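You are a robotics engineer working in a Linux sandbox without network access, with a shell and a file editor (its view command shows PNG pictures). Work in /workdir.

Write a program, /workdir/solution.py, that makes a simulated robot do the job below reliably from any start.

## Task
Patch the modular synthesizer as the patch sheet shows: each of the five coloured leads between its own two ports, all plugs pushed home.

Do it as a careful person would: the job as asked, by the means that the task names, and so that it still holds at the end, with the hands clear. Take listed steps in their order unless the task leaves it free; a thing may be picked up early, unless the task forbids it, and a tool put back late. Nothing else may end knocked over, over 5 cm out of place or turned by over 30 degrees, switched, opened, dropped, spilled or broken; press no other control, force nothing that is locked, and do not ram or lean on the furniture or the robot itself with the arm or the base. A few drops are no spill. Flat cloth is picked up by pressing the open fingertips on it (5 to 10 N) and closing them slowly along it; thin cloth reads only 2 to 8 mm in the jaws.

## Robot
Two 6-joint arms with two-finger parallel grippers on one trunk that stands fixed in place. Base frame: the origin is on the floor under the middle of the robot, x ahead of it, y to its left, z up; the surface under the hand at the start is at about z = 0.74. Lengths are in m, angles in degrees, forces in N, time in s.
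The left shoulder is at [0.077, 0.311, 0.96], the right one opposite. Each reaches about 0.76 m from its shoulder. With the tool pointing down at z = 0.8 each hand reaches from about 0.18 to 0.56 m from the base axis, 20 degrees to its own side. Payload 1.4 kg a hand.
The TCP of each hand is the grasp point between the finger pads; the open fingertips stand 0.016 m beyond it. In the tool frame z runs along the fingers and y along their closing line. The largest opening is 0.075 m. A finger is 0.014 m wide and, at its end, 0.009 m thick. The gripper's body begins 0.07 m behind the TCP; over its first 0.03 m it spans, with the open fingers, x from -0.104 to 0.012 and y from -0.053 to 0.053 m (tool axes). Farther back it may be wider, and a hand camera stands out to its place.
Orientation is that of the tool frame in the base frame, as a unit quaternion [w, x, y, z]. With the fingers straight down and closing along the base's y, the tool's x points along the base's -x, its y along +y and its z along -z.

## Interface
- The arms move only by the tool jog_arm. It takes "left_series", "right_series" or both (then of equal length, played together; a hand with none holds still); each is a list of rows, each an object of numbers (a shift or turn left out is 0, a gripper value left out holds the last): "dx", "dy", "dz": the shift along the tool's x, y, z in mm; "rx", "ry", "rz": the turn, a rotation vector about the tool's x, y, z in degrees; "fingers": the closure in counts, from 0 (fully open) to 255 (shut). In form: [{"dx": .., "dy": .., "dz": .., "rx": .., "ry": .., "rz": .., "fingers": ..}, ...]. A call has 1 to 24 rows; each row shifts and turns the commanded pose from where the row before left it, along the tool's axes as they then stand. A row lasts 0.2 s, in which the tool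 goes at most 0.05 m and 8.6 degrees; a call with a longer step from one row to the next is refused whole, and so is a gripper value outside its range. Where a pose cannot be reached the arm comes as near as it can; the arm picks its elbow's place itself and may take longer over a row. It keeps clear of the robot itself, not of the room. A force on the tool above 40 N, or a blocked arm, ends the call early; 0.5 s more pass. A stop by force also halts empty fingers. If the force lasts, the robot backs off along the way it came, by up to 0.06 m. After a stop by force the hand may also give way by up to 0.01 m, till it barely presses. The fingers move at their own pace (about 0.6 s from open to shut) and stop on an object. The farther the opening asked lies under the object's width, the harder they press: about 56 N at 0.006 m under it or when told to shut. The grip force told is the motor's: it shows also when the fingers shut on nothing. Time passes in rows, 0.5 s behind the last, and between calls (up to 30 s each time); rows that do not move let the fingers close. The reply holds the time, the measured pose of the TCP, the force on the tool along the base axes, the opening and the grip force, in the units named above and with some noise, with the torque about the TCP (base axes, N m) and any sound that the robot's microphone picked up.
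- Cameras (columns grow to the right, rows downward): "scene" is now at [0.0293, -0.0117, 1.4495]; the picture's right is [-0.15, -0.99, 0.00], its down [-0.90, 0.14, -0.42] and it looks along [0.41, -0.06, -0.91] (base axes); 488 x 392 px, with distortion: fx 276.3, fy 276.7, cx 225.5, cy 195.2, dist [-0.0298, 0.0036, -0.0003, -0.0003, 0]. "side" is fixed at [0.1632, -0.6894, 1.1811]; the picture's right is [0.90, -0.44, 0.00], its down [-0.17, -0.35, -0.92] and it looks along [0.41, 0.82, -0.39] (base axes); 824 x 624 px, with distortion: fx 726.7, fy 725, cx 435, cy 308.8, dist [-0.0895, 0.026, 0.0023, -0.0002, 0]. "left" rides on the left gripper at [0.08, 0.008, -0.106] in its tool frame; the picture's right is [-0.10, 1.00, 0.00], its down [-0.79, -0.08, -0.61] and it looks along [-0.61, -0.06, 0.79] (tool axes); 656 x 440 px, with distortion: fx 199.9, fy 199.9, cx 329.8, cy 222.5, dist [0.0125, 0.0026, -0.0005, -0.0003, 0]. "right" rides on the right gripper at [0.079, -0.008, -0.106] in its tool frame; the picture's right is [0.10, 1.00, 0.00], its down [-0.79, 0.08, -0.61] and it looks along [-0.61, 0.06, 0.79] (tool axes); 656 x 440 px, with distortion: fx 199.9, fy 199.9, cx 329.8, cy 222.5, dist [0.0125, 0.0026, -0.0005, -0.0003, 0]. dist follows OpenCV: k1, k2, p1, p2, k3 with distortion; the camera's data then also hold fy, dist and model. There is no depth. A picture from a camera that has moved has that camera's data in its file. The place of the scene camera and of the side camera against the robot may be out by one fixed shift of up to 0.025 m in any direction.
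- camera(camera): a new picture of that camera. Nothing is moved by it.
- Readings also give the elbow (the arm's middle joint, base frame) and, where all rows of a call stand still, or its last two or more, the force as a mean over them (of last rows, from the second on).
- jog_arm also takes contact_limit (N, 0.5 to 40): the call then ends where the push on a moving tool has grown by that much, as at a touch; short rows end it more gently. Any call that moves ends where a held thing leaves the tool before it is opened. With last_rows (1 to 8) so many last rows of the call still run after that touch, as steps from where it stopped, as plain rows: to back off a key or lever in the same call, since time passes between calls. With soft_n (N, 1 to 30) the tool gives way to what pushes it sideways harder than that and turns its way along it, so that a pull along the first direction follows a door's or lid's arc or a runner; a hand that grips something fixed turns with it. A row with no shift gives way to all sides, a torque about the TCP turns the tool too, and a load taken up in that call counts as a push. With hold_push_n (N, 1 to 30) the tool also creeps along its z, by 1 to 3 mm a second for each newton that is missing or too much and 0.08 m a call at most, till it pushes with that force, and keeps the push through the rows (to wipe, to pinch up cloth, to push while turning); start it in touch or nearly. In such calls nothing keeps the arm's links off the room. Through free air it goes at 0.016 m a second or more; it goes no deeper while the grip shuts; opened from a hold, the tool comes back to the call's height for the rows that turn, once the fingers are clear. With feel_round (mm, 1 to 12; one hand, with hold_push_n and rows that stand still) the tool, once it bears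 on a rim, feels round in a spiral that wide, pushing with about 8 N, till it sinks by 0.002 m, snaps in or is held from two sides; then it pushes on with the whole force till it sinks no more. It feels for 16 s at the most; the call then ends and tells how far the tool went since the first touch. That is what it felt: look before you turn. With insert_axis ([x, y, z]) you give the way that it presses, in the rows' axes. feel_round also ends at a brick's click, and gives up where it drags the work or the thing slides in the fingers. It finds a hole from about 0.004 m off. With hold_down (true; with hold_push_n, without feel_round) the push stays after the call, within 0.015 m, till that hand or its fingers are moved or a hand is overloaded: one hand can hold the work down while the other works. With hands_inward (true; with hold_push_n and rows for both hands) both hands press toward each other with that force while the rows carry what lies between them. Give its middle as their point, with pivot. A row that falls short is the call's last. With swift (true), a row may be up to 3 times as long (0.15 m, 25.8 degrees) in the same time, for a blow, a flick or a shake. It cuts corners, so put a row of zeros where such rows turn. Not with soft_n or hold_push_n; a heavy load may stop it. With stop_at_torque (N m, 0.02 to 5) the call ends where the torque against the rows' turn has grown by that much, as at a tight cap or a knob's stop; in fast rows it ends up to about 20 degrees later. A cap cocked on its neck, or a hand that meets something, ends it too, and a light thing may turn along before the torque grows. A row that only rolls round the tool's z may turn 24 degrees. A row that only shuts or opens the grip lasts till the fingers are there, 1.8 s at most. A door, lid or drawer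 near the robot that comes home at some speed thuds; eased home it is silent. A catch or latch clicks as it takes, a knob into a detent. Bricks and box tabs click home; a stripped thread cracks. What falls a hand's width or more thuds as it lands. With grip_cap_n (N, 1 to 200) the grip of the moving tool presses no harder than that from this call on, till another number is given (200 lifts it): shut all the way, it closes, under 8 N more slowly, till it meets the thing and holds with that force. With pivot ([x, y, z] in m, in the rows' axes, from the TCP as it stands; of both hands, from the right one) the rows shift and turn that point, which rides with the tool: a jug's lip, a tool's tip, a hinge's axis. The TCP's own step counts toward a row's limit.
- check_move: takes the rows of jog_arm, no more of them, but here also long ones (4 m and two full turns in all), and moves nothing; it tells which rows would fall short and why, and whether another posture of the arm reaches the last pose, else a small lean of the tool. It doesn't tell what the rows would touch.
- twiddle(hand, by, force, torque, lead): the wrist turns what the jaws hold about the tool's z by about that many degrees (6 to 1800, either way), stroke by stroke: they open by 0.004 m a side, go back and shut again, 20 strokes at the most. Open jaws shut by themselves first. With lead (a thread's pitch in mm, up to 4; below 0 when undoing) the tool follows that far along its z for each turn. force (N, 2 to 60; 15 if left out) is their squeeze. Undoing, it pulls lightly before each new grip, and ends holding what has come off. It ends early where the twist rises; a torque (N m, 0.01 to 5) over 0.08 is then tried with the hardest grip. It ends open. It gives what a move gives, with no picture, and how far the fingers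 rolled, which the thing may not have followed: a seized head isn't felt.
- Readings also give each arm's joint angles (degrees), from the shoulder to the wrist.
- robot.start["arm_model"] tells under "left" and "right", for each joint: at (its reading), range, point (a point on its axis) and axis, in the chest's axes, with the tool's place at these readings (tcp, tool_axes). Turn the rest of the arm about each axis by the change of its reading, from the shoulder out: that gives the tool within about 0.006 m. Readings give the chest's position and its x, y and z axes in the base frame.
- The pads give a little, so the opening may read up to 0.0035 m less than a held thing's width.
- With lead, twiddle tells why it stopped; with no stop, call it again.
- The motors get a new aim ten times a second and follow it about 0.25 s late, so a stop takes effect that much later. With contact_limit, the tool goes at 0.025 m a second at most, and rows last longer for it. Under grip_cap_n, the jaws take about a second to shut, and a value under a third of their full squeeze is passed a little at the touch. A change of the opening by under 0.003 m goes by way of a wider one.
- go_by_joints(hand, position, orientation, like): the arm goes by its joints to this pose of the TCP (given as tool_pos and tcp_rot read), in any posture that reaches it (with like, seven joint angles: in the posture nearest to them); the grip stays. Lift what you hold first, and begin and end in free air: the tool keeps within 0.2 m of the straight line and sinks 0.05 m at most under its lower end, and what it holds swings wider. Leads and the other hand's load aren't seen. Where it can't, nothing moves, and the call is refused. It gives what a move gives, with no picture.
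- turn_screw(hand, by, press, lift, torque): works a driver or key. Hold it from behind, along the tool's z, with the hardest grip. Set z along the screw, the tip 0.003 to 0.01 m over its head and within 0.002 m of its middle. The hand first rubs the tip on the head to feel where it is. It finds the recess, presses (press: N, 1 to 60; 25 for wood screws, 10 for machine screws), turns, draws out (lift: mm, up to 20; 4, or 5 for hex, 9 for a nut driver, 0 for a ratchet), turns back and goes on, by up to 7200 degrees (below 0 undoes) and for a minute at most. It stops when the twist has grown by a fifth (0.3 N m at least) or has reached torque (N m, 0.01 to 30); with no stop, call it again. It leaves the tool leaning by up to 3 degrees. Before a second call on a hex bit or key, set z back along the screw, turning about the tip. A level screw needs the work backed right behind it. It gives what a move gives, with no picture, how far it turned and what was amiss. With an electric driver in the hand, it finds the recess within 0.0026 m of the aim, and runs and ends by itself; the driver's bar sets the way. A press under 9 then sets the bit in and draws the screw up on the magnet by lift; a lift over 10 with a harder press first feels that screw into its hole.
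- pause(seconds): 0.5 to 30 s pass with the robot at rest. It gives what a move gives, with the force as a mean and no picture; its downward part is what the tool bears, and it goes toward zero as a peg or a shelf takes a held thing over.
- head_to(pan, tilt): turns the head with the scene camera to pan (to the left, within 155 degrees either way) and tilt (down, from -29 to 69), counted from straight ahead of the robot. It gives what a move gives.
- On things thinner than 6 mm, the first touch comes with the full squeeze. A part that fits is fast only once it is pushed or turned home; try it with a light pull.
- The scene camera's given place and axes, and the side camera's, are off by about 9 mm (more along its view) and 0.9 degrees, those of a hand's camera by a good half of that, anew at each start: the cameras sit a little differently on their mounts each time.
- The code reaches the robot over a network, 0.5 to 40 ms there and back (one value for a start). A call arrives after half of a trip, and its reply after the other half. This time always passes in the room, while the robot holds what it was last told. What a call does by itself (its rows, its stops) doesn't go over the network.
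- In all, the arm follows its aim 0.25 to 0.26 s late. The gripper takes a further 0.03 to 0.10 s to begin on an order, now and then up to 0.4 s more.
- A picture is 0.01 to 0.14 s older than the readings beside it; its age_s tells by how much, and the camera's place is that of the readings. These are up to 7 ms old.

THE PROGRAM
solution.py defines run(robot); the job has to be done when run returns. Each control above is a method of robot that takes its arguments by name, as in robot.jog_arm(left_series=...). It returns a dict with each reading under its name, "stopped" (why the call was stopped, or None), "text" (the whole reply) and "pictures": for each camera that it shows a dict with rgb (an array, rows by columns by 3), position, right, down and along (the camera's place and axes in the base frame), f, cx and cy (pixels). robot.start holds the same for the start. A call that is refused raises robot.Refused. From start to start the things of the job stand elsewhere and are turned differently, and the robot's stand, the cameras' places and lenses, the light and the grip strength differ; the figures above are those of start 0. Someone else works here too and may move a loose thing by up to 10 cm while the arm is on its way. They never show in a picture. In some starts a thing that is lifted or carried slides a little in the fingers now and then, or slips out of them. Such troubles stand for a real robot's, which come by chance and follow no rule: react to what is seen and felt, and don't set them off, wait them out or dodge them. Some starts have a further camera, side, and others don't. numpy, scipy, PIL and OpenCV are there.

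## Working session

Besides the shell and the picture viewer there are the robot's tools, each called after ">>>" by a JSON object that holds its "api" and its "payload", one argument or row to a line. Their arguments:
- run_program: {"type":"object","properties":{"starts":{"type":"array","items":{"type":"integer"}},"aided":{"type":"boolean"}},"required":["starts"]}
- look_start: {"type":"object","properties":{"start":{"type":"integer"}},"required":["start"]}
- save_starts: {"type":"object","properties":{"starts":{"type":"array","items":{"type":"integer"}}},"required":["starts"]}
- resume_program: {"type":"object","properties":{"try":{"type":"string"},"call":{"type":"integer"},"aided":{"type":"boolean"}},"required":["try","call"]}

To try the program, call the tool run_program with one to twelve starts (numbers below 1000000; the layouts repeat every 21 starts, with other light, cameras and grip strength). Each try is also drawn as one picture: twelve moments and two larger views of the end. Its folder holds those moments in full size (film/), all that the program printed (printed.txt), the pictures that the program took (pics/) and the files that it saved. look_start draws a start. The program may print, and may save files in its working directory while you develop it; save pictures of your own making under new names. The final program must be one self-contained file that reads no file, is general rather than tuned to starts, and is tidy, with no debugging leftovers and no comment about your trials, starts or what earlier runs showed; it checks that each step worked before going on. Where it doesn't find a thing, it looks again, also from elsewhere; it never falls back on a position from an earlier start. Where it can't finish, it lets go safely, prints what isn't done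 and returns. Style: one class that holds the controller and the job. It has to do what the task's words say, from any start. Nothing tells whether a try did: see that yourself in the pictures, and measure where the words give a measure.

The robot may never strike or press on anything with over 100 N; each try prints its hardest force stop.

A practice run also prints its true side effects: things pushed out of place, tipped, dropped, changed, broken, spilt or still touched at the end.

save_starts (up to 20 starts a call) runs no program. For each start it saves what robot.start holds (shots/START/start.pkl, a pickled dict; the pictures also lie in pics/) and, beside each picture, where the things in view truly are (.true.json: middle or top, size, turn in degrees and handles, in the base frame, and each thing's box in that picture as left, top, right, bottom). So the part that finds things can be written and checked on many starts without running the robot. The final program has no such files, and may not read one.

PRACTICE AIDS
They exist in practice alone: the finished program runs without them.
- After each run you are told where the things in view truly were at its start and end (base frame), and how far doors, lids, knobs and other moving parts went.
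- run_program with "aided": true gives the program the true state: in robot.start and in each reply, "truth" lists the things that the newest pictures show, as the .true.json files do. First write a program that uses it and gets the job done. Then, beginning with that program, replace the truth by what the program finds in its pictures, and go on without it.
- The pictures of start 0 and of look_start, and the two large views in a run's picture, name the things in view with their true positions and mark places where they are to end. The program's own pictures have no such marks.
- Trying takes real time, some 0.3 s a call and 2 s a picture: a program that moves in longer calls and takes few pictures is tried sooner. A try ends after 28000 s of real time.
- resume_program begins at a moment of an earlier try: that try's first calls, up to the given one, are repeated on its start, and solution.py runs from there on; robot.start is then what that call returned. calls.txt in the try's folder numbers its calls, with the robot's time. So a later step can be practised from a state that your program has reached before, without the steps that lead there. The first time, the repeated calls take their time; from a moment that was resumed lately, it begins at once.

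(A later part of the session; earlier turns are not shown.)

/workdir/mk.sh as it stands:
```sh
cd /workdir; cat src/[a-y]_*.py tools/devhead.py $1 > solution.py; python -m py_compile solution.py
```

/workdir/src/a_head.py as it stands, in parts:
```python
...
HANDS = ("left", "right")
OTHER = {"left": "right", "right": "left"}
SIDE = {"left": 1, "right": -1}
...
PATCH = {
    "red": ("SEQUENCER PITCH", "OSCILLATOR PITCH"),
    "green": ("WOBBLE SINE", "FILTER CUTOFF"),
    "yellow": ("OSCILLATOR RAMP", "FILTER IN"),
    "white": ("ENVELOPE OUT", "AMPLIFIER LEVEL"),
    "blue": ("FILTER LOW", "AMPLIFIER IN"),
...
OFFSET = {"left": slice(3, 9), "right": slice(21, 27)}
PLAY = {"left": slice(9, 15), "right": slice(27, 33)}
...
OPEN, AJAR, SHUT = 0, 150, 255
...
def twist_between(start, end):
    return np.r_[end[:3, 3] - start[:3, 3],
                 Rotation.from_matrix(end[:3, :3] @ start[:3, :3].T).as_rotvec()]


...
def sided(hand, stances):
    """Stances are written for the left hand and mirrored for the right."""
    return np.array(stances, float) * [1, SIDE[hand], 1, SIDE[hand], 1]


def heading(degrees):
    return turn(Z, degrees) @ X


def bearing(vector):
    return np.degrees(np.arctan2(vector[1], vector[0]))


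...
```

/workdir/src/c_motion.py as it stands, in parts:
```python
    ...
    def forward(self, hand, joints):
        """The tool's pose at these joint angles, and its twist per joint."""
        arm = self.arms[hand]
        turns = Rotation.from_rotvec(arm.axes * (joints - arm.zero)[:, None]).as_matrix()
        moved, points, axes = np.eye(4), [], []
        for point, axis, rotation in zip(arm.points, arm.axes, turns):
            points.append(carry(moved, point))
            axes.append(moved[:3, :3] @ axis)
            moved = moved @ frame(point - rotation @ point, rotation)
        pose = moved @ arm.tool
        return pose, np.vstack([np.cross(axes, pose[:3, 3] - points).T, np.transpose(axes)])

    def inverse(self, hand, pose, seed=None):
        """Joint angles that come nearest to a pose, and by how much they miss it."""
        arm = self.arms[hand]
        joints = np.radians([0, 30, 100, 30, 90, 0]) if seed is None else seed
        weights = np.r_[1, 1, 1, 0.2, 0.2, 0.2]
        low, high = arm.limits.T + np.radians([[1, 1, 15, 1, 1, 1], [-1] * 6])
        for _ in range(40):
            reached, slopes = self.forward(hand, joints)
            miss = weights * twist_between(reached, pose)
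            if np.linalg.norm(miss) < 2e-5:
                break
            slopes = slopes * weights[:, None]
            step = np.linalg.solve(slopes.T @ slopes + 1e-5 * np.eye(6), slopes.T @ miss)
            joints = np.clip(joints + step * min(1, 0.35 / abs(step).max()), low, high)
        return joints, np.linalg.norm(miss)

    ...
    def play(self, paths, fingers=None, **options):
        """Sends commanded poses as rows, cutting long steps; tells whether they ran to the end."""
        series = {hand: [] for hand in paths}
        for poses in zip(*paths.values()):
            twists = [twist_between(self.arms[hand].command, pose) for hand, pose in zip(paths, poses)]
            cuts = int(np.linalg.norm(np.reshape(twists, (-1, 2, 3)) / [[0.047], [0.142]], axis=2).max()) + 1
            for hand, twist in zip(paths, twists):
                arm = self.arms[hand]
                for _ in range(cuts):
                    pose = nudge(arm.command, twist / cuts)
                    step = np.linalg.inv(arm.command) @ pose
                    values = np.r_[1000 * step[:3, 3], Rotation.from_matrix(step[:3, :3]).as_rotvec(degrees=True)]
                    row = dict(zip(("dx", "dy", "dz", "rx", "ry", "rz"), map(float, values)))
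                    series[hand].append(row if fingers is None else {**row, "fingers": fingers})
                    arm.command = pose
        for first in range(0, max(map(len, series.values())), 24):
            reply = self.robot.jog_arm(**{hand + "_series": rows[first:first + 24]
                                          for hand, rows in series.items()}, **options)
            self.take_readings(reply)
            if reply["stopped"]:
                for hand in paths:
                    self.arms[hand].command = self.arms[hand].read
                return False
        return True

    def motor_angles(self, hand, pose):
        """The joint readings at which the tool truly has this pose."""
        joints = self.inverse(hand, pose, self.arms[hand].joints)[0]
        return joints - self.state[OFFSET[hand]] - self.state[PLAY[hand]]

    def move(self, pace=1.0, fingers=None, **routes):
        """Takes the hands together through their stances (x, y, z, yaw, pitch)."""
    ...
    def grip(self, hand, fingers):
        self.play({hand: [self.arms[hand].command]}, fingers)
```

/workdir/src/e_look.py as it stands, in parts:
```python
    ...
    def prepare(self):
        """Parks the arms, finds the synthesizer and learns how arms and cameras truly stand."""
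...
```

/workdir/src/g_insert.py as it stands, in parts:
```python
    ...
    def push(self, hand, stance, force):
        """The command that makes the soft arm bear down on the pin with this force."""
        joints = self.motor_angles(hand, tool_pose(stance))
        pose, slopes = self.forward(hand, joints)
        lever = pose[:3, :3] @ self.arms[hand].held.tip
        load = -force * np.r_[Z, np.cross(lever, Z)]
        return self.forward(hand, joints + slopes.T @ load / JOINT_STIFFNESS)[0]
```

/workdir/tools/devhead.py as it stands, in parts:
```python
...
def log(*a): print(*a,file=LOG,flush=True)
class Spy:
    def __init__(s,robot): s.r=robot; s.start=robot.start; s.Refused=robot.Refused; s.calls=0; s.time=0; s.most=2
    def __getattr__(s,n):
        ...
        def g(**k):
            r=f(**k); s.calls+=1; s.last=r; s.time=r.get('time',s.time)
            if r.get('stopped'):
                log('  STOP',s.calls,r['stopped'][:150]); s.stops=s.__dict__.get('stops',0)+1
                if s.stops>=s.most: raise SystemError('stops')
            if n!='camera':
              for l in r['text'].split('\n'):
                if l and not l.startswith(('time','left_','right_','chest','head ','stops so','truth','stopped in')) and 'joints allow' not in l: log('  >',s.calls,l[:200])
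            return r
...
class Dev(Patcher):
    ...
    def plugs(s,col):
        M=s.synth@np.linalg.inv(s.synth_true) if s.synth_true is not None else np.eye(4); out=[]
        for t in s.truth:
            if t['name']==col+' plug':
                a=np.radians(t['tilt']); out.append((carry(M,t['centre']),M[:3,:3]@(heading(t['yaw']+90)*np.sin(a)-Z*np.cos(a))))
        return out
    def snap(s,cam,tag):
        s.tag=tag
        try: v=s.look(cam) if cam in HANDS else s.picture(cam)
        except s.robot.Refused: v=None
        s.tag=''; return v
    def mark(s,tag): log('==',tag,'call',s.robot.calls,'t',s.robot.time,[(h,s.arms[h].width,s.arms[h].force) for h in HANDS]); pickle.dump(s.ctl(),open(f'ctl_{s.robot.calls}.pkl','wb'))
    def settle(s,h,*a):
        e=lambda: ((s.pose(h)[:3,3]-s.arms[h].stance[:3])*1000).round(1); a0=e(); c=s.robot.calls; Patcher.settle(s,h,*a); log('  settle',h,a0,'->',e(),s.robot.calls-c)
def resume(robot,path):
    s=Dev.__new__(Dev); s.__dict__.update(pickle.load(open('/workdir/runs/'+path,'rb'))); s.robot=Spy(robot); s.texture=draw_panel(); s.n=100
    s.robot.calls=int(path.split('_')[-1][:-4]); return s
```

View /workdir/v/a.png

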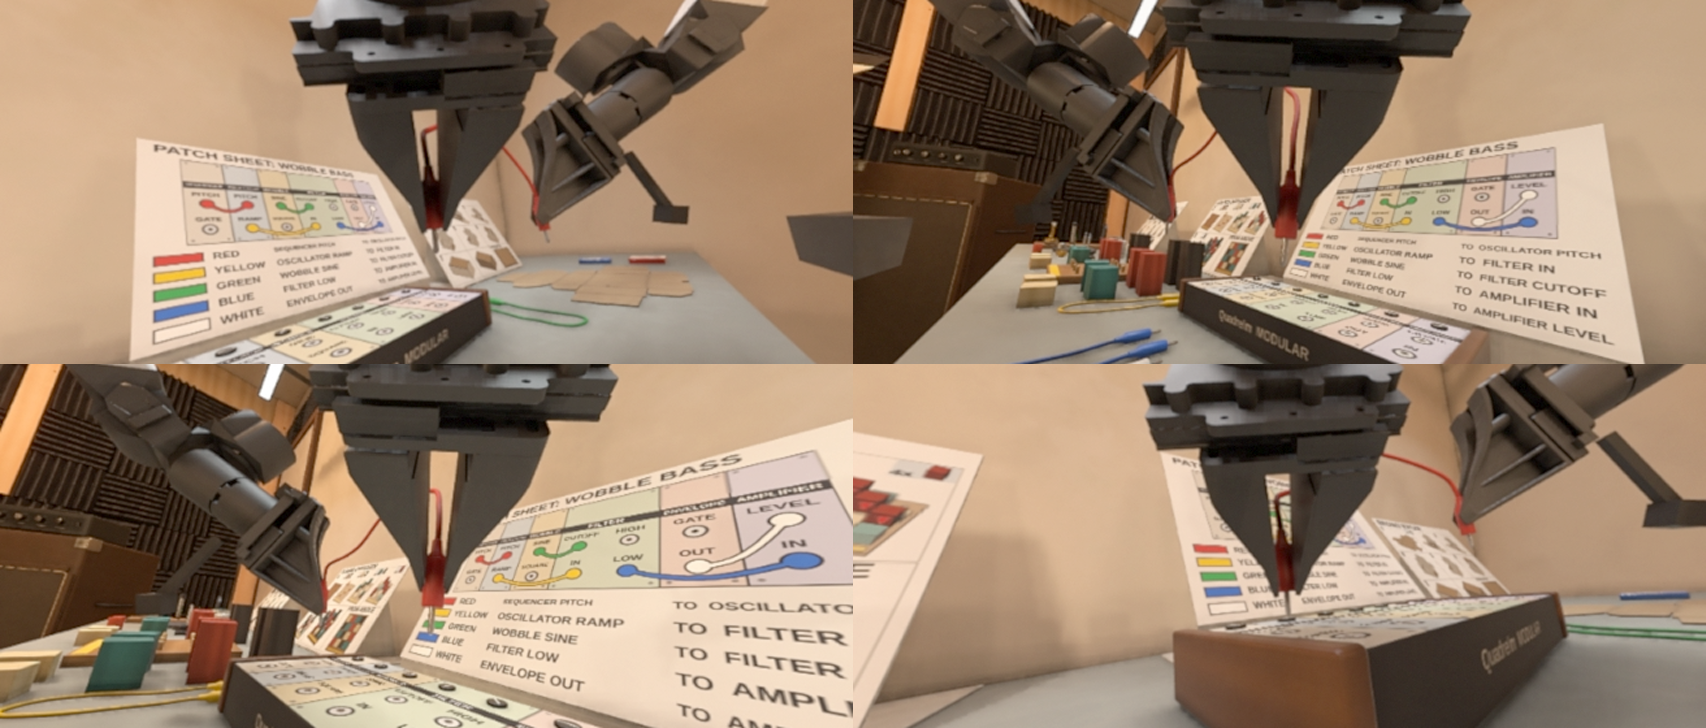

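```bash
cd /workdir
cat > e6.py <<'E'

def hang(s,col): return min(s.plugs(col),key=lambda p:p[0][2])
def take(s,h,col,guess,pit):
    g=SIDE[h]; yaw=-50*g
    s.move(**{h:[[*(guess-.09*heading(-20*g)),-20*g,pit]]},fingers=40)
    s.robot.pause(seconds=1.5); s.snap(h,'far'); c,a=hang(s,col); log('hang',c,np.degrees(np.arccos(-a[2])).round())
    t=c-.011*heading(yaw)+.007*Z
    s.move(**{h:[[*(t-.05*heading(yaw)),yaw,pit]]}); s.snap(h,'near'); c,a=hang(s,col); log('hang',c)
    t=c-.011*heading(yaw)+.007*Z
    s.move(pace=.5,**{h:[[*t,yaw,pit]]}); s.snap(h,'round'); s.settle(h); log('hang',hang(s,col)[0]); s.grip(h,SHUT); s.mark('took')
def run(robot):
    s=Dev(Spy(robot)); s.prepare(); s.mark('prepared'); s.snap('scene','all')
    ctr=np.round(s.synth_true[:2,3],3) if s.synth_true is not None else 0
    import os; col=list(PATCH)[int(os.getcwd().split('start')[-1])%5] if 'start' in os.getcwd() else list(PATCH)[int(abs(robot.start['left_tool_pos'][0])*1e4)%5]
    log(col,os.getcwd())
    c,a=s.plugs(col)[0]; A='left' if c[1]>0 else 'right'; B=OTHER[A]; yaw=bearing(a)
    s.move(**{A:[[.36,c[1],.95,yaw/2,15]]}); s.snap(A,'high')
    s.move(**{A:[[*(c-.01*a)[:2],.83,yaw,20]]},fingers=AJAR); s.snap(A,'over')
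    c,a=min(s.plugs(col),key=lambda p:np.linalg.norm(p[0]-c)); p=(c-.004*a)[:2]
    s.move(**{A:[[*p,.775,yaw,20]]}); s.settle(A); s.snap(A,'low'); s.move(pace=.3,**{A:[[*p,.751,yaw,20]]}); s.grip(A,SHUT); s.mark('picked')
    s.move(pace=.6,**{A:[[*p,.80,yaw,20],[p[0]-.02,p[1],1.0,yaw/2,50],[.40,p[1],1.17,-20*SIDE[A],75],sided(A,(.39,0,1.19,-35,75))]}); s.mark('hung')
    take(s,B,col,np.array([.378,0,.86]),60)
    s.move(pace=.6,**{A:sided(A,[(.42,.06,1.17,-10,60),(.46,.12,1.14,20,40),(.46,.11,1.05,35,18)]),B:sided(B,[(.35,.04,.90,-52,50),(.34,.07,1.0,-55,28),(.34,.07,1.08,-55,10)])})
    s.snap('side','swapped'); s.grip(A,40); s.move(**{A:sided(A,[(.44,.19,1.06,15,25),(.34,.17,.95,-20,50)])}); s.mark('let go')
    take(s,A,col,np.array([.41,.03*SIDE[A],.87]),57); s.snap('side','took2')
    s.move(pace=.6,**{A:sided(A,[(.38,.07,.89,-52,58),(.39,.08,.89,-38,60)]),B:sided(B,[(.37,.09,1.05,-50,25),(.39,.08,.89,-38,60)])})
    for c in HANDS: s.snap(c,'both')
    s.mark('both')
    s.move(**{h:sided(h,(.39,.07,.96,-45,55)) for h in HANDS})
    for c in HANDS: s.snap(c,'both2')
    s.mark('both2')
E
sh mk.sh e6.py
```

```text
(no output)
```

>>> {"api": "run_program", "payload": {
  "starts": [0,1,2,3,4,8],
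  "aided": true
}}

```text
start 0: the program ran to its end; ended at 69 s after 59 calls; force stops 0; side effects: ms red lead b is still touched; picture: runs/022_start0/film.png
truly, at the start (base frame, m): red synth lead middle [0.291, -0.078, 0.744]; red plug middle [0.389, -0.08, 0.746], turned -101.0 degrees; red plug middle [0.374, -0.133, 0.746], turned -112.0 degrees; yellow synth lead middle [0.287, 0.204, 0.743]; yellow plug middle [0.384, 0.219, 0.746], turned -94.0 degrees; yellow plug middle [0.381, 0.177, 0.746], turned -94.0 degrees; green synth lead middle [0.431, -0.277, 0.743]; green plug middle [0.517, -0.23, 0.746], turned -74.0 degrees; green plug middle [0.529, -0.27, 0.746], turned -74.0 degrees; blue synth lead middle [0.294, 0.107, 0.743]; blue plug middle [0.391, 0.108, 0.746], turned -101.0 degrees; blue plug middle [0.383, 0.067, 0.746], turned -101.0 degrees; white synth lead middle [0.316, -0.049, 0.743]; white plug middle [0.39, 0.016, 0.746], turned -62.0 degrees; white plug middle [0.411, -0.021, 0.746], turned -61.0 degrees; low block middle [0.305, 0.395, 0.755], turned -86.0 degrees
truly, at the end (base frame, m): red synth lead middle [0.474, 0.062, 0.904]; red plug middle [0.451, 0.042, 0.764], turned 170.0 degrees; red plug middle [0.41, 0.09, 0.936], turned 137.0 degrees; yellow synth lead middle [0.287, 0.204, 0.743]; yellow plug middle [0.384, 0.219, 0.746], turned -94.0 degrees; yellow plug middle [0.381, 0.177, 0.746], turned -94.0 degrees; green synth lead middle [0.431, -0.277, 0.743]; green plug middle [0.517, -0.23, 0.746], turned -74.0 degrees; green plug middle [0.529, -0.27, 0.746], turned -74.0 degrees; blue synth lead middle [0.294, 0.107, 0.743]; blue plug middle [0.391, 0.108, 0.746], turned -101.0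 degrees; blue plug middle [0.383, 0.067, 0.746], turned -101.0 degrees; white synth lead middle [0.316, -0.049, 0.743]; white plug middle [0.39, 0.016, 0.746], turned -62.0 degrees; white plug middle [0.411, -0.021, 0.746], turned -61.0 degrees; modular synthesizer middle [0.553, 0.022, 0.766], turned -91.0 degrees
truly, parts that move: brown mailer left inner wall turns from 90 (shut) to 0 (open) degrees: -0 at the start, -0 to -0 on the way, -0 at the end

start 1: the program ran to its end; ended at 71 s after 63 calls; force stops 0; side effects: none; picture: runs/022_start1/film.png
truly, at the start (base frame, m): red synth lead middle [0.304, -0.059, 0.743]; red plug middle [0.4, -0.043, 0.746], turned -93.0 degrees; red plug middle [0.398, -0.085, 0.746], turned -93.0 degrees; yellow synth lead middle [0.39, 0.304, 0.743]; yellow plug middle [0.488, 0.304, 0.746], turned -103.0 degrees; yellow plug middle [0.479, 0.263, 0.746], turned -103.0 degrees; green synth lead middle [0.453, -0.21, 0.743]; green plug middle [0.551, -0.203, 0.746], turned -98.0 degrees; green plug middle [0.545, -0.245, 0.746], turned -98.0 degrees; blue synth lead middle [0.302, 0.119, 0.743]; blue plug middle [0.395, 0.149, 0.746], turned -84.0 degrees; blue plug middle [0.399, 0.108, 0.746], turned -84.0 degrees; white synth lead middle [0.279, 0.039, 0.743]; white plug middle [0.371, 0.073, 0.746], turned -82.0 degrees; white plug middle [0.377, 0.031, 0.746], turned -82.0 degrees; low block middle [0.305, 0.368, 0.755], turned -94.0 degrees
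truly, at the end (base frame, m): red synth lead middle [0.304, -0.059, 0.743]; red plug middle [0.4, -0.043, 0.746], turned -93.0 degrees; red plug middle [0.398, -0.085, 0.746], turned -93.0 degrees; yellow synth lead middle [0.39, 0.304, 0.743]; yellow plug middle [0.488, 0.304, 0.746], turned -103.0 degrees; yellow plug middle [0.479, 0.263, 0.746], turned -103.0 degrees; green synth lead middle [0.452, 0.021, 0.743]; green plug middle [0.43, -0.061, 0.746], turned 153.0 degrees; green plug middle [0.478, -0.075, 0.746], turned -158.0 degrees; blue synth lead middle [0.302, 0.119, 0.743]; blue plug middle [0.395, 0.149, 0.746], turned -84.0 degrees; blue plug middle [0.399, 0.108, 0.746], turned -84.0 degrees; white synth lead middle [0.279, 0.039, 0.743]; white plug middle [0.371, 0.073, 0.746], turned -82.0 degrees; white plug middle [0.377, 0.031, 0.746], turned -82.0 degrees; long block middle [0.465, 0.368, 0.78], turned -93.0 degrees
truly, parts that move: brown mailer left inner wall turns from 90 (shut) to 0 (open) degrees: -0 at the start, -0 to -0 on the way, -0 at the end

start 2: the program ran to its end; ended at 67 s after 65 calls; force stops 0; side effects: none; picture: runs/022_start2/film.png
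truly, at the start (base frame, m): red synth lead middle [0.302, -0.151, 0.743]; red plug middle [0.373, -0.084, 0.746], turned -59.0 degrees; red plug middle [0.394, -0.12, 0.746], turned -60.0 degrees; yellow synth lead middle [0.276, 0.211, 0.743]; yellow plug middle [0.372, 0.197, 0.746], turned -110.0 degrees; yellow plug middle [0.357, 0.158, 0.746], turned -110.0 degrees; green synth lead middle [0.297, -0.218, 0.744]; green plug middle [0.394, -0.208, 0.746], turned -95.0 degrees; green plug middle [0.391, -0.245, 0.746], turned -96.0 degrees; blue synth lead middle [0.284, 0.065, 0.743]; blue plug middle [0.38, 0.083, 0.746], turned -91.0 degrees; blue plug middle [0.379, 0.041, 0.746], turned -91.0 degrees; white synth lead middle [0.306, -0.021, 0.743]; white plug middle [0.401, 0.003, 0.746], turned -88.0 degrees; white plug middle [0.402, -0.039, 0.746], turned -88.0 degrees; low block middle [0.305, 0.318, 0.755], turned -94.0 degrees
truly, at the end (base frame, m): red synth lead middle [0.302, -0.151, 0.743]; red plug middle [0.373, -0.084, 0.746], turned -59.0 degrees; red plug middle [0.394, -0.12, 0.746], turned -60.0 degrees; yellow synth lead middle [0.438, 0.075, 0.752]; yellow plug middle [0.375, 0.008, 0.753], turned 130.0 degrees; yellow plug middle [0.465, -0.017, 0.746], turned -159.0 degrees; green synth lead middle [0.297, -0.218, 0.744]; green plug middle [0.394, -0.208, 0.746], turned -95.0 degrees; green plug middle [0.391, -0.245, 0.746], turned -96.0 degrees; blue synth lead middle [0.284, 0.065, 0.743]; blue plug middle [0.38, 0.083, 0.746], turned -91.0 degrees; blue plug middle [0.379, 0.041, 0.746], turned -91.0 degrees; white synth lead middle [0.305, -0.025, 0.743]; white plug middle [0.401, 0.003, 0.746], turned -88.0 degrees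; white plug middle [0.4, -0.064, 0.746], turned -100.0 degrees; low block middle [0.305, 0.318, 0.755], turned -94.0 degrees
truly, parts that move: brown mailer left inner wall turns from 90 (shut) to 0 (open) degrees: -0 at the start, -0 to -0 on the way, -0 at the end

start 3: the program ran to its end; ended at 70 s after 63 calls; force stops 0; side effects: ms white lead b is still touched; ms white lead is still touched; picture: runs/022_start3/film.png
truly, at the start (base frame, m): red synth lead middle [0.306, 0.024, 0.743]; red plug middle [0.402, 0.037, 0.746], turned -95.0 degrees; red plug middle [0.399, -0.005, 0.746], turned -95.0 degrees; yellow synth lead middle [0.297, 0.285, 0.743]; yellow plug middle [0.387, 0.323, 0.746], turned -79.0 degrees; yellow plug middle [0.395, 0.282, 0.746], turned -79.0 degrees; green synth lead middle [0.308, -0.074, 0.743]; green plug middle [0.406, -0.082, 0.746], turned -107.0 degrees; green plug middle [0.393, -0.122, 0.746], turned -107.0 degrees; blue synth lead middle [0.306, 0.188, 0.743]; blue plug middle [0.402, 0.207, 0.746], turned -91.0 degrees; blue plug middle [0.401, 0.165, 0.746], turned -91.0 degrees; white synth lead middle [0.297, 0.093, 0.743]; white plug middle [0.393, 0.115, 0.746], turned -89.0 degrees; white plug middle [0.393, 0.073, 0.746], turned -89.0 degrees; brown mailer left front ear middle [0.304, -0.368, 0.741], turned to -0.0 degrees (shut 90.0, open 0.0)
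truly, at the end (base frame, m): red synth lead middle [0.306, 0.024, 0.743]; red plug middle [0.402, 0.037, 0.746], turned -95.0 degrees; red plug middle [0.399, -0.005, 0.746], turned -95.0 degrees; yellow synth lead middle [0.297, 0.285, 0.743]; yellow plug middle [0.387, 0.323, 0.746], turned -79.0 degrees; yellow plug middle [0.395, 0.282, 0.746], turned -79.0 degrees; green synth lead middle [0.308, -0.074, 0.743]; green plug middle [0.406, -0.082, 0.746], turned -107.0 degrees; green plug middle [0.393, -0.122, 0.746], turned -107.0 degrees; blue synth lead middle [0.306, 0.188, 0.743]; blue plug middle [0.402, 0.207, 0.746], turned -91.0 degrees; blue plug middle [0.401, 0.165, 0.746], turned -91.0 degrees; white synth lead middle [0.37, -0.092, 0.957]; white plug middle [0.385, -0.077, 0.79], turned 44.0 degrees; white plug middle [0.339, -0.129, 1.057], turned 60.0 degrees; modular synthesizer middle [0.552, 0.056, 0.766], turned -88.0 degrees
truly, parts that move: brown mailer left front ear turns from 90 (shut) to 0 (open) degrees: -0 at the start, -0 to -0 on the way, -0 at the end; brown mailer left inner wall turns from 90 (shut) to 0 (open) degrees: -0 at the start, -0 to -0 on the way, -0 at the end

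start 4: the program ran to its end; ended at 73 s after 66 calls; force stops 0; side effects: none; picture: runs/022_start4/film.png
truly, at the start (base frame, m): red synth lead middle [0.288, -0.089, 0.743]; red plug middle [0.383, -0.069, 0.746], turned -91.0 degrees; red plug middle [0.383, -0.111, 0.746], turned -91.0 degrees; yellow synth lead middle [0.443, 0.225, 0.743]; yellow plug middle [0.541, 0.229, 0.746], turned -100.0 degrees; yellow plug middle [0.534, 0.188, 0.746], turned -100.0 degrees; green synth lead middle [0.291, -0.232, 0.743]; green plug middle [0.365, -0.167, 0.746], turned -61.0 degrees; green plug middle [0.385, -0.204, 0.746], turned -61.0 degrees; blue synth lead middle [0.288, 0.075, 0.743]; blue plug middle [0.375, 0.119, 0.746], turned -75.0 degrees; blue plug middle [0.386, 0.079, 0.746], turned -75.0 degrees; white synth lead middle [0.316, -0.009, 0.743]; white plug middle [0.409, 0.024, 0.746], turned -83.0 degrees; white plug middle [0.414, -0.018, 0.746], turned -83.0 degrees; short block middle [0.385, 0.318, 0.767], turned -86.0 degrees
truly, at the end (base frame, m): red synth lead middle [0.288, -0.089, 0.743]; red plug middle [0.383, -0.069, 0.746], turned -91.0 degrees; red plug middle [0.383, -0.111, 0.746], turned -91.0 degrees; yellow synth lead middle [0.443, 0.225, 0.743]; yellow plug middle [0.541, 0.229, 0.746], turned -100.0 degrees; yellow plug middle [0.534, 0.188, 0.746], turned -100.0 degrees; green synth lead middle [0.291, -0.232, 0.743]; green plug middle [0.365, -0.167, 0.746], turned -61.0 degrees; green plug middle [0.385, -0.204, 0.746], turned -61.0 degrees; blue synth lead middle [0.369, 0.128, 0.743]; blue plug middle [0.36, 0.033, 0.746], turned 161.0 degrees; blue plug middle [0.335, 0.038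, 0.746], turned 174.0 degrees; white synth lead middle [0.316, -0.009, 0.743]; white plug middle [0.409, 0.024, 0.746], turned -83.0 degrees; white plug middle [0.414, -0.018, 0.746], turned -83.0 degrees; brown mailer left inner wall middle [0.385, -0.389, 0.741], turned to -0.0 degrees (shut 90.0, open 0.0)
truly, parts that move: brown mailer left inner wall turns from 90 (shut) to 0 (open) degrees: -0 at the start, -0 to -0 on the way, -0 at the end

start 8: the program ran to its end; ended at 71 s after 60 calls; force stops 1, the hardest at 40 N; side effects: none; picture: runs/022_start8/film.png
truly, at the start (base frame, m): red synth lead middle [0.318, -0.165, 0.744]; red plug middle [0.408, -0.123, 0.746], turned -76.0 degrees; red plug middle [0.412, -0.158, 0.746], turned -72.0 degrees; yellow synth lead middle [0.303, 0.088, 0.744]; yellow plug middle [0.386, 0.127, 0.746], turned -77.0 degrees; yellow plug middle [0.398, 0.113, 0.746], turned -67.0 degrees; green synth lead middle [0.325, -0.211, 0.744]; green plug middle [0.423, -0.219, 0.746], turned -104.0 degrees; green plug middle [0.409, -0.258, 0.746], turned -108.0 degrees; blue synth lead middle [0.315, 0.036, 0.744]; blue plug middle [0.406, 0.034, 0.746], turned -105.0 degrees; blue plug middle [0.413, 0.009, 0.746], turned -97.0 degrees; white synth lead middle [0.295, -0.064, 0.743]; white plug middle [0.391, -0.047, 0.746], turned -92.0 degrees; white plug middle [0.389, -0.089, 0.746], turned -92.0 degrees; low block middle [0.305, 0.268, 0.755], turned -94.0 degrees
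truly, at the end (base frame, m): red synth lead middle [0.318, -0.165, 0.744]; red plug middle [0.408, -0.123, 0.746], turned -76.0 degrees; red plug middle [0.412, -0.158, 0.746], turned -72.0 degrees; yellow synth lead middle [0.303, 0.088, 0.744]; yellow plug middle [0.386, 0.127, 0.746], turned -77.0 degrees; yellow plug middle [0.398, 0.113, 0.746], turned -67.0 degrees; green synth lead middle [0.325, -0.211, 0.744]; green plug middle [0.423, -0.219, 0.746], turned -104.0 degrees; green plug middle [0.409, -0.258, 0.746], turned -108.0 degrees; blue synth lead middle [0.315, 0.036, 0.744]; blue plug middle [0.406, 0.034, 0.746], turned -105.0 degrees; blue plug middle [0.413, 0.009, 0.746], turned -97.0 degrees; white synth lead middle [0.466, 0.048, 0.775]; white plug middle [0.508, -0.052, 0.796], turned -162.0 degrees; white plug middle [0.454, -0.039, 0.746], turned -171.0 degrees; short block middle [0.385, 0.268, 0.767], turned -86.0 degrees
```

```bash
cd /workdir; for d in runs/022*; do echo $d; grep -v "look\|settle\|hung\|prepared\|let go" $d/log.txt | sed 's/, array([^)]*)//g; s/call.*t [0-9.]*//' | cut -c1-120 | tr '\n' ' '; echo; done
```

```text
runs/022_start0
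red /workdir/runs/022_start0 == picked  [('left', 0.075), ('right', 0.0096)]   > 28 left hand out of reach, approached as far as the arm can: row 8 (row 8: the arm would meet the robot's body; shor hang [ 0.3726 -0.0237  0.855 ] 4.0 hang [ 0.3727 -0.0239  0.855 ] hang [ 0.3727 -0.0237  0.855 ] == took  [('left', 0.0096), ('right', 0.0096)]   > 40 left hand out of reach, approached as far as the arm can: row 24 (row 24: joint 4 at its end (1 is at the shoulde hang [0.473  0.0396 0.836 ] 10.0 hang [ 0.4478 -0.0218  0.837 ] hang [ 0.4504 -0.0008  0.834 ] == took  [('left', 0.0096), ('right', 0.0)] == both  [('left', 0.0096), ('right', 0.0)] == both2  [('left', 0.0096), ('right', 0.0)] 
runs/022_start1
green /workdir/runs/022_start1 == picked  [('left', 0.075), ('right', 0.0097)]   > 27 left hand out of reach, approached as far as the arm can: row 8 (row 8: the arm would meet the robot's body; shor hang [ 0.3706 -0.0165  0.843 ] 3.0   > 30 left hand out of reach, approached as far as the arm can: row 1 (row 1: the arm would meet the robot's body; shor hang [ 0.3707 -0.0189  0.843 ]   > 32 left hand out of reach, approached as far as the arm can: row 1 (row 1: the arm would meet the robot's body; shor   > 34 left hand out of reach, approached as far as the arm can: row 1 (row 1: the arm would meet the robot's body; shor   > 35 left hand out of reach, approached as far as the arm can: row 1 (row 1: the arm would meet the robot's body; shor   > 36 left hand out of reach, approached as far as the arm can: row 1 (row 1: the arm would meet the robot's body; shor hang [ 0.3709 -0.0192  0.843 ] == took  [('left', 0.0), ('right', 0.0097)]   > 40 left hand out of reach, approached as far as the arm can: row 8 (row 8: joint 4 at its end (1 is at the shoulder)   > 42 heard: thud   > 43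 right hand out of reach, approached as far as the arm can: row 2 (row 2: joint 4 at its end (1 is at the shoulder hang [ 0.4266 -0.0616  0.746 ] 87.0 hang [ 0.4265 -0.062   0.746 ]   > 53 right hand out of reach, approached as far as the arm can: row 2 (row 2: the arm would meet the robot's body; sho hang [ 0.4265 -0.062   0.746 ] == took  [('left', 0.0), ('right', 0.0)]   > 57 left hand out of reach, approached as far as the arm can: row 3 (row 3: joint 4 at its end (1 is at the shoulder) == both  [('left', 0.0), ('right', 0.0)]   > 61 left hand out of reach, approached as far as the arm can: row 2 (row 2: joint 4 at its end (1 is at the shoulder) == both2  [('left', 0.0), ('right', 0.0)] 
runs/022_start2
yellow /workdir/runs/022_start2 == picked  [('left', 0.0097), ('right', 0.0749)]   > 29 right hand out of reach, approached as far as the arm can: row 8 (row 8: the arm would meet the robot's body; sho hang [ 0.3973 -0.0087  0.844 ] 4.0   > 32 right hand out of reach, approached as far as the arm can: row 1 (row 1: the arm would meet the robot's body; sho hang [ 0.3975 -0.0085  0.844 ]   > 34 right hand out of reach, approached as far as the arm can: row 1 (row 1: the arm would meet the robot's body; sho   > 36 right hand out of reach, approached as far as the arm can: row 1 (row 1: the arm would meet the robot's body; sho   > 37 right hand out of reach, approached as far as the arm can: row 1 (row 1: the arm would meet the robot's body; sho   > 39 right hand out of reach, approached as far as the arm can: row 5 (row 5: joint 4 at its end (1 is at the shoulder hang [ 0.3977 -0.0082  0.844 ] == took  [('left', 0.0097), ('right', 0.0002)]   > 41 right hand out of reach, approached as far as the arm can: row 7 (row 7: the arm would meet the other arm; short    > 42 right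 hand out of reach, approached as far as the arm can: row 1 (row 1: the arm would meet the other arm; short    > 44 heard: thud   > 45 left hand out of reach, approached as far as the arm can: row 1 (row 1: the arm would meet the other arm; short b   > 46 left hand out of reach, approached as far as the arm can: row 1 (row 1: the arm would meet the other arm; short b hang [ 0.4706 -0.0194  0.746 ] 90.0 hang [ 0.4706 -0.0194  0.746 ]   > 53 left hand out of reach, approached as far as the arm can: row 6 (row 6: the arm would meet the other arm; short b   > 54 left hand out of reach, approached as far as the arm can: row 1 (row 1: the arm would meet the other arm; short b   > 56 left hand out of reach, approached as far as the arm can: row 1 (row 1: the arm would meet the other arm; short b hang [ 0.4706 -0.0194  0.746 ] == took  [('left', 0.0), ('right', 0.0002)]   > 59 left hand out of reach, approached as far as the arm can: row 9 (row 9: the arm is stretched; short by 0.036 m an   > 60 right hand out of reach, approached as far as the arm can: row 6 (row 6: the arm would meet the robot's body; sho == both  [('left', 0.0), ('right', 0.0002)]   > 63 left hand out of reach, approached as far as the arm can: row 1 (row 1: the arm is stretched; short by 0.02 m and == both2  [('left', 0.0), ('right', 0.0002)] 
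runs/022_start3
white /workdir/runs/022_start3 == picked  [('left', 0.0096), ('right', 0.0753)]   > 28 right hand out of reach, approached as far as the arm can: row 8 (row 8: the arm would meet the robot's body; sho hang [ 0.3245 -0.0041  0.853 ] 9.0 hang [0.3877 0.0259 0.849 ] hang [ 0.3591 -0.0077  0.85  ] == took  [('left', 0.0096), ('right', 0.0095)]   > 41 right hand out of reach, approached as far as the arm can: row 2 (row 2: joint 4 at its end (1 is at the shoulder hang [0.4624 0.0263 0.837 ] 29.0 hang [ 0.4112 -0.0312  0.806 ] hang [ 0.3937 -0.0516  0.801 ] == took  [('left', 0.0), ('right', 0.0095)]   > 58 right hand out of reach, approached as far as the arm can: row 1 (row 1: joint 4 at its end (1 is at the shoulder == both  [('left', 0.0), ('right', 0.0095)]   > 61 right hand out of reach, approached as far as the arm can: row 1 (row 1: joint 4 at its end (1 is at the shoulder == both2  [('left', 0.0), ('right', 0.0095)] 
runs/022_start4
blue /workdir/runs/022_start4 == picked  [('left', 0.0097), ('right', 0.0751)]   > 30 right hand out of reach, approached as far as the arm can: row 8 (row 8: the arm would meet the robot's body; sho hang [0.3439 0.059  0.855 ] 7.0   > 33 right hand out of reach, approached as far as the arm can: row 1 (row 1: the arm would meet the robot's body; sho hang [0.3457 0.0549 0.854 ]   > 35 right hand out of reach, approached as far as the arm can: row 1 (row 1: the arm would meet the robot's body; sho   > 37 right hand out of reach, approached as far as the arm can: row 1 (row 1: the arm would meet the robot's body; sho   > 38 right hand out of reach, approached as far as the arm can: row 1 (row 1: the arm would meet the robot's body; sho   > 39 right hand out of reach, approached as far as the arm can: row 1 (row 1: the arm would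 meet the robot's body; sho   > 40 right hand out of reach, approached as far as the arm can: row 1 (row 1: the arm would meet the robot's body; sho hang [0.333  0.0448 0.855 ] == took  [('left', 0.0097), ('right', 0.0001)]   > 42 right hand out of reach, approached as far as the arm can: row 17 (row 17: joint 4 at its end (1 is at the should   > 43 right hand out of reach, approached as far as the arm can: row 1 (row 1: joint 4 at its end (1 is at the shoulder   > 45 heard: thud hang [0.3619 0.0405 0.746 ] 91.0 hang [0.3615 0.0406 0.746 ]   > 55 left hand out of reach, approached as far as the arm can: row 2 (row 2: joint 4, 6 at its end (1 is at the should   > 56 left hand out of reach, approached as far as the arm can: row 1 (row 1: joint 6 at its end (1 is at the shoulder)   > 57 left hand out of reach, approached as far as the arm can: row 1 (row 1: joint 4, 6 at its end (1 is at the should hang [0.3616 0.0406 0.746 ] == took  [('left', 0.0), ('right', 0.0001)]   > 60 right hand out of reach, approached as far as the arm can: row 9 (row 9: joint 4 at its end (1 is at the shoulder == both  [('left', 0.0), ('right', 0.0001)] == both2  [('left', 0.0), ('right', 0.0001)] 
runs/022_start8
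white /workdir/runs/022_start8 == picked  [('left', 0.0747), ('right', 0.0096)]   > 29 left hand out of reach, approached as far as the arm can: row 8 (row 8: the arm would meet the robot's body; shor hang [ 0.3704 -0.0246  0.85  ] 5.0 hang [ 0.3705 -0.0245  0.85  ] hang [ 0.3701 -0.0239  0.85  ] == took  [('left', 0.0002), ('right', 0.0096)]   > 41 left hand out of reach, approached as far as the arm can: row 23 (row 23: joint 4 at its end (1 is at the shoulde   > 44 heard: thud hang [ 0.4508 -0.0314  0.746 ] 90.0 hang [ 0.4508 -0.0314  0.746 ]   STOP 51 stopped in row 3 (right hand): the force on the tool passed its limit at 40 N (the readings are from after the hang [ 0.4508 -0.0314  0.746 ] == took  [('left', 0.0002), ('right', 0.0)] == both  [('left', 0.0002), ('right', 0.0)] == both2  [('left', 0.0002), ('right', 0.0)] 
```

```bash
cd /workdir
sed -i "s/log('  >',s.calls,l\[:200\])/log('  >',s.calls,l[:s.cut])/; s/s.most=2/s.most=2; s.cut=130/" tools/devhead.py
grep -n "hung\|let go" runs/022_start3/log.txt | cut -c1-40; cat > e7.py <<'E'

import time
def run(robot):
    s=resume(robot,'022_start3/'+[f for f in sorted(__import__('os').listdir('/workdir/runs/022_start3')) if f.startswith('ctl_2')][-1]); s.robot.cut=600
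    for k in range(7):
        P=[]
        for j in range(3):
            r=robot.camera(camera='scene'); P.append(min([t['centre'] for t in r['truth'] if t['name']=='white plug'],key=lambda c:c[2])[:2]); time.sleep(.25)
        log(robot.pause(seconds=3.5)['time'],P)
    h='right'; a=s.arms[h]
    for st in ((.33,.06,.86,-75,60),(.30,.03,.86,-20,60),(.36,.1,.88,-50,60)):
        s.move(right=sided(h,st)); log(st,(twist_between(a.read,a.command)*1000).round())
E
sh mk.sh e7.py; ls runs/022_start3/ctl*
```

```text
14:== hung call 27 t 30.8 [('left', 0.00
25:== let go call 44 t 54.7 [('left', 0.
runs/022_start3/ctl_14.pkl
runs/022_start3/ctl_25.pkl
runs/022_start3/ctl_27.pkl
runs/022_start3/ctl_39.pkl
runs/022_start3/ctl_44.pkl
runs/022_start3/ctl_56.pkl
runs/022_start3/ctl_60.pkl
runs/022_start3/ctl_63.pkl
```

>>> {"api": "resume_program", "payload": {
  "try": "022_start3",
  "call": 27,
  "aided": true
}}

```text
start 3: the program ran to its end; ended at 72 s after 31 calls; force stops 0; side effects: ms white lead a is still touched; picture: runs/023_start3/film.png
truly, at the start (base frame, m): red synth lead middle [0.306, 0.024, 0.743]; red plug middle [0.402, 0.037, 0.746], turned -95.0 degrees; red plug middle [0.399, -0.005, 0.746], turned -95.0 degrees; yellow synth lead middle [0.297, 0.285, 0.743]; yellow plug middle [0.387, 0.323, 0.746], turned -79.0 degrees; yellow plug middle [0.395, 0.282, 0.746], turned -79.0 degrees; green synth lead middle [0.308, -0.074, 0.743]; green plug middle [0.406, -0.082, 0.746], turned -107.0 degrees; green plug middle [0.393, -0.122, 0.746], turned -107.0 degrees; blue synth lead middle [0.306, 0.188, 0.743]; blue plug middle [0.402, 0.207, 0.746], turned -91.0 degrees; blue plug middle [0.401, 0.165, 0.746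], turned -91.0 degrees; white synth lead middle [0.297, 0.093, 0.743]; white plug middle [0.393, 0.115, 0.746], turned -89.0 degrees; white plug middle [0.393, 0.073, 0.746], turned -89.0 degrees; brown mailer left front ear middle [0.304, -0.368, 0.741], turned to -0.0 degrees (shut 90.0, open 0.0)
truly, at the end (base frame, m): red synth lead middle [0.306, 0.024, 0.743]; red plug middle [0.402, 0.037, 0.746], turned -95.0 degrees; red plug middle [0.399, -0.005, 0.746], turned -95.0 degrees; yellow synth lead middle [0.297, 0.285, 0.743]; yellow plug middle [0.387, 0.323, 0.746], turned -79.0 degrees; yellow plug middle [0.395, 0.282, 0.746], turned -79.0 degrees; green synth lead middle [0.308, -0.074, 0.743]; green plug middle [0.406, -0.082, 0.746], turned -107.0 degrees; green plug middle [0.393, -0.122, 0.746], turned -107.0 degrees; blue synth lead middle [0.306, 0.188, 0.743]; blue plug middle [0.402, 0.207, 0.746], turned -91.0 degrees; blue plug middle [0.401, 0.165, 0.746], turned -91.0 degrees; white synth lead middle [0.378, 0.014, 1.018]; white plug middle [0.401, -0.015, 1.18], turned -127.0 degrees; white plug middle [0.367, 0.006, 0.849], turned 60.0 degrees; brown mailer left inner wall middle [0.385, -0.289, 0.741], turned to -0.0 degrees (shut 90.0, open 0.0)
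truly, parts that move: brown mailer left front ear turns from 90 (shut) to 0 (open) degrees: -0 at the start, -0 to -0 on the way, -0 at the end; brown mailer left inner wall turns from 90 (shut) to 0 (open) degrees: -0 at the start, -0 to -0 on the way, -0 at the end
```

```bash
cd /workdir && cat runs/023*/log.txt
```

```text
36.3 [[0.366, 0.039], [0.366, 0.033], [0.366, 0.028]]
41.2 [[0.367, 0.007], [0.367, 0.007], [0.367, 0.007]]
46.0 [[0.367, 0.007], [0.367, 0.007], [0.367, 0.007]]
50.9 [[0.367, 0.006], [0.367, 0.006], [0.367, 0.006]]
55.7 [[0.367, 0.006], [0.367, 0.006], [0.367, 0.006]]
60.5 [[0.367, 0.006], [0.367, 0.006], [0.367, 0.006]]
65.4 [[0.367, 0.006], [0.367, 0.006], [0.367, 0.006]]
(0.33, 0.06, 0.86, -75, 60) [ 1.  5. -1.  8. -8. 11.]
  > 29 right hand out of reach, approached as far as the arm can: row 8 (row 8: the arm would meet the robot's body; short by 0.004 m and 6.0 degrees)
(0.3, 0.03, 0.86, -20, 60) [  -4.    4.   -1.    1.    6. -102.]
(0.36, 0.1, 0.88, -50, 60) [ -9.  -3.  -2.  -1.   8. -93.]
```

```bash
cd /workdir && python - <<'E'
s=open('src/c_motion.py').read()
s=s.replace('''            if reply["stopped"]:
''','''            if reply["stopped"] or "out of reach" in reply["text"]:
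''')
s=s.replace('''        joints = self.inverse(hand, pose, self.arms[hand].joints)[0]
        return joints - self.state[OFFSET[hand]] - self.state[PLAY[hand]]
''','''        arm = self.arms[hand]
        error = self.state[OFFSET[hand]] + self.state[PLAY[hand]]
        return self.inverse(hand, pose, arm.joints + error, error)[0] - error
''')
s=s.replace("def inverse(self, hand, pose, seed=None):","def inverse(self, hand, pose, joints, error=0.0):")
s=s.replace('''        joints = np.radians([0, 30, 100, 30, 90, 0]) if seed is None else seed
''','')
s=s.replace("low, high = arm.limits.T + np.radians([[1, 1, 15, 1, 1, 1], [-1] * 6])","low, high = arm.limits.T + error + np.radians([[1, 1, 15, 1, 1, 1], [-1] * 6])")
open('src/c_motion.py','w').write(s)
s=open('e6.py').read()
s=s.replace('''    s.move(**{h:[[*(guess-.09*heading(-20*g)),-20*g,pit]]},fingers=40)
    s.robot.pause(seconds=1.5); s.snap(h,'far')''','''    s.move(**{h:[[*(guess-.11*heading(-75*g)),-75*g,pit]]},fingers=40)
    for k in range(3):
        r=s.robot.camera(camera=h); log(r['time'] if 'time' in r else '',min([t['centre'] for t in r['truth'] if t['name']==col+' plug'],key=lambda c:c[2])); s.robot.pause(seconds=1.7)
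    s.snap(h,'far')''')
s=s.replace("s.grip(h,SHUT); s.mark('took')","s.grip(h,SHUT); s.mark('took'); assert s.arms[h].width>.005")
s=s.replace("(.39,0,1.19,-35,75)","(.40,0,1.19,-35,75)").replace("np.array([.378,0,.86])","np.array([.385,0,.86])").replace("[.41,.03*SIDE[A],.87]","[.43,.02*SIDE[A],.85]")
open('e6.py','w').write(s)
E
cat > lg.sh <<'E'
for d in /workdir/runs/$1*; do echo "# $(basename $d)"; grep -v "${2:-look\|settle}" $d/log.txt | sed 's/, array([^)]*)//g; s/ t [0-9.]*//; s/out of reach, approached as far as the arm can://' | cut -c1-110 | tr '\n' '|' | tr -s ' ' | cut -c1-${3:-900}; echo; tail -2 $d/printed.txt | cut -c1-200; done
E
sh mk.sh e6.py
```

```text
(no output)
```

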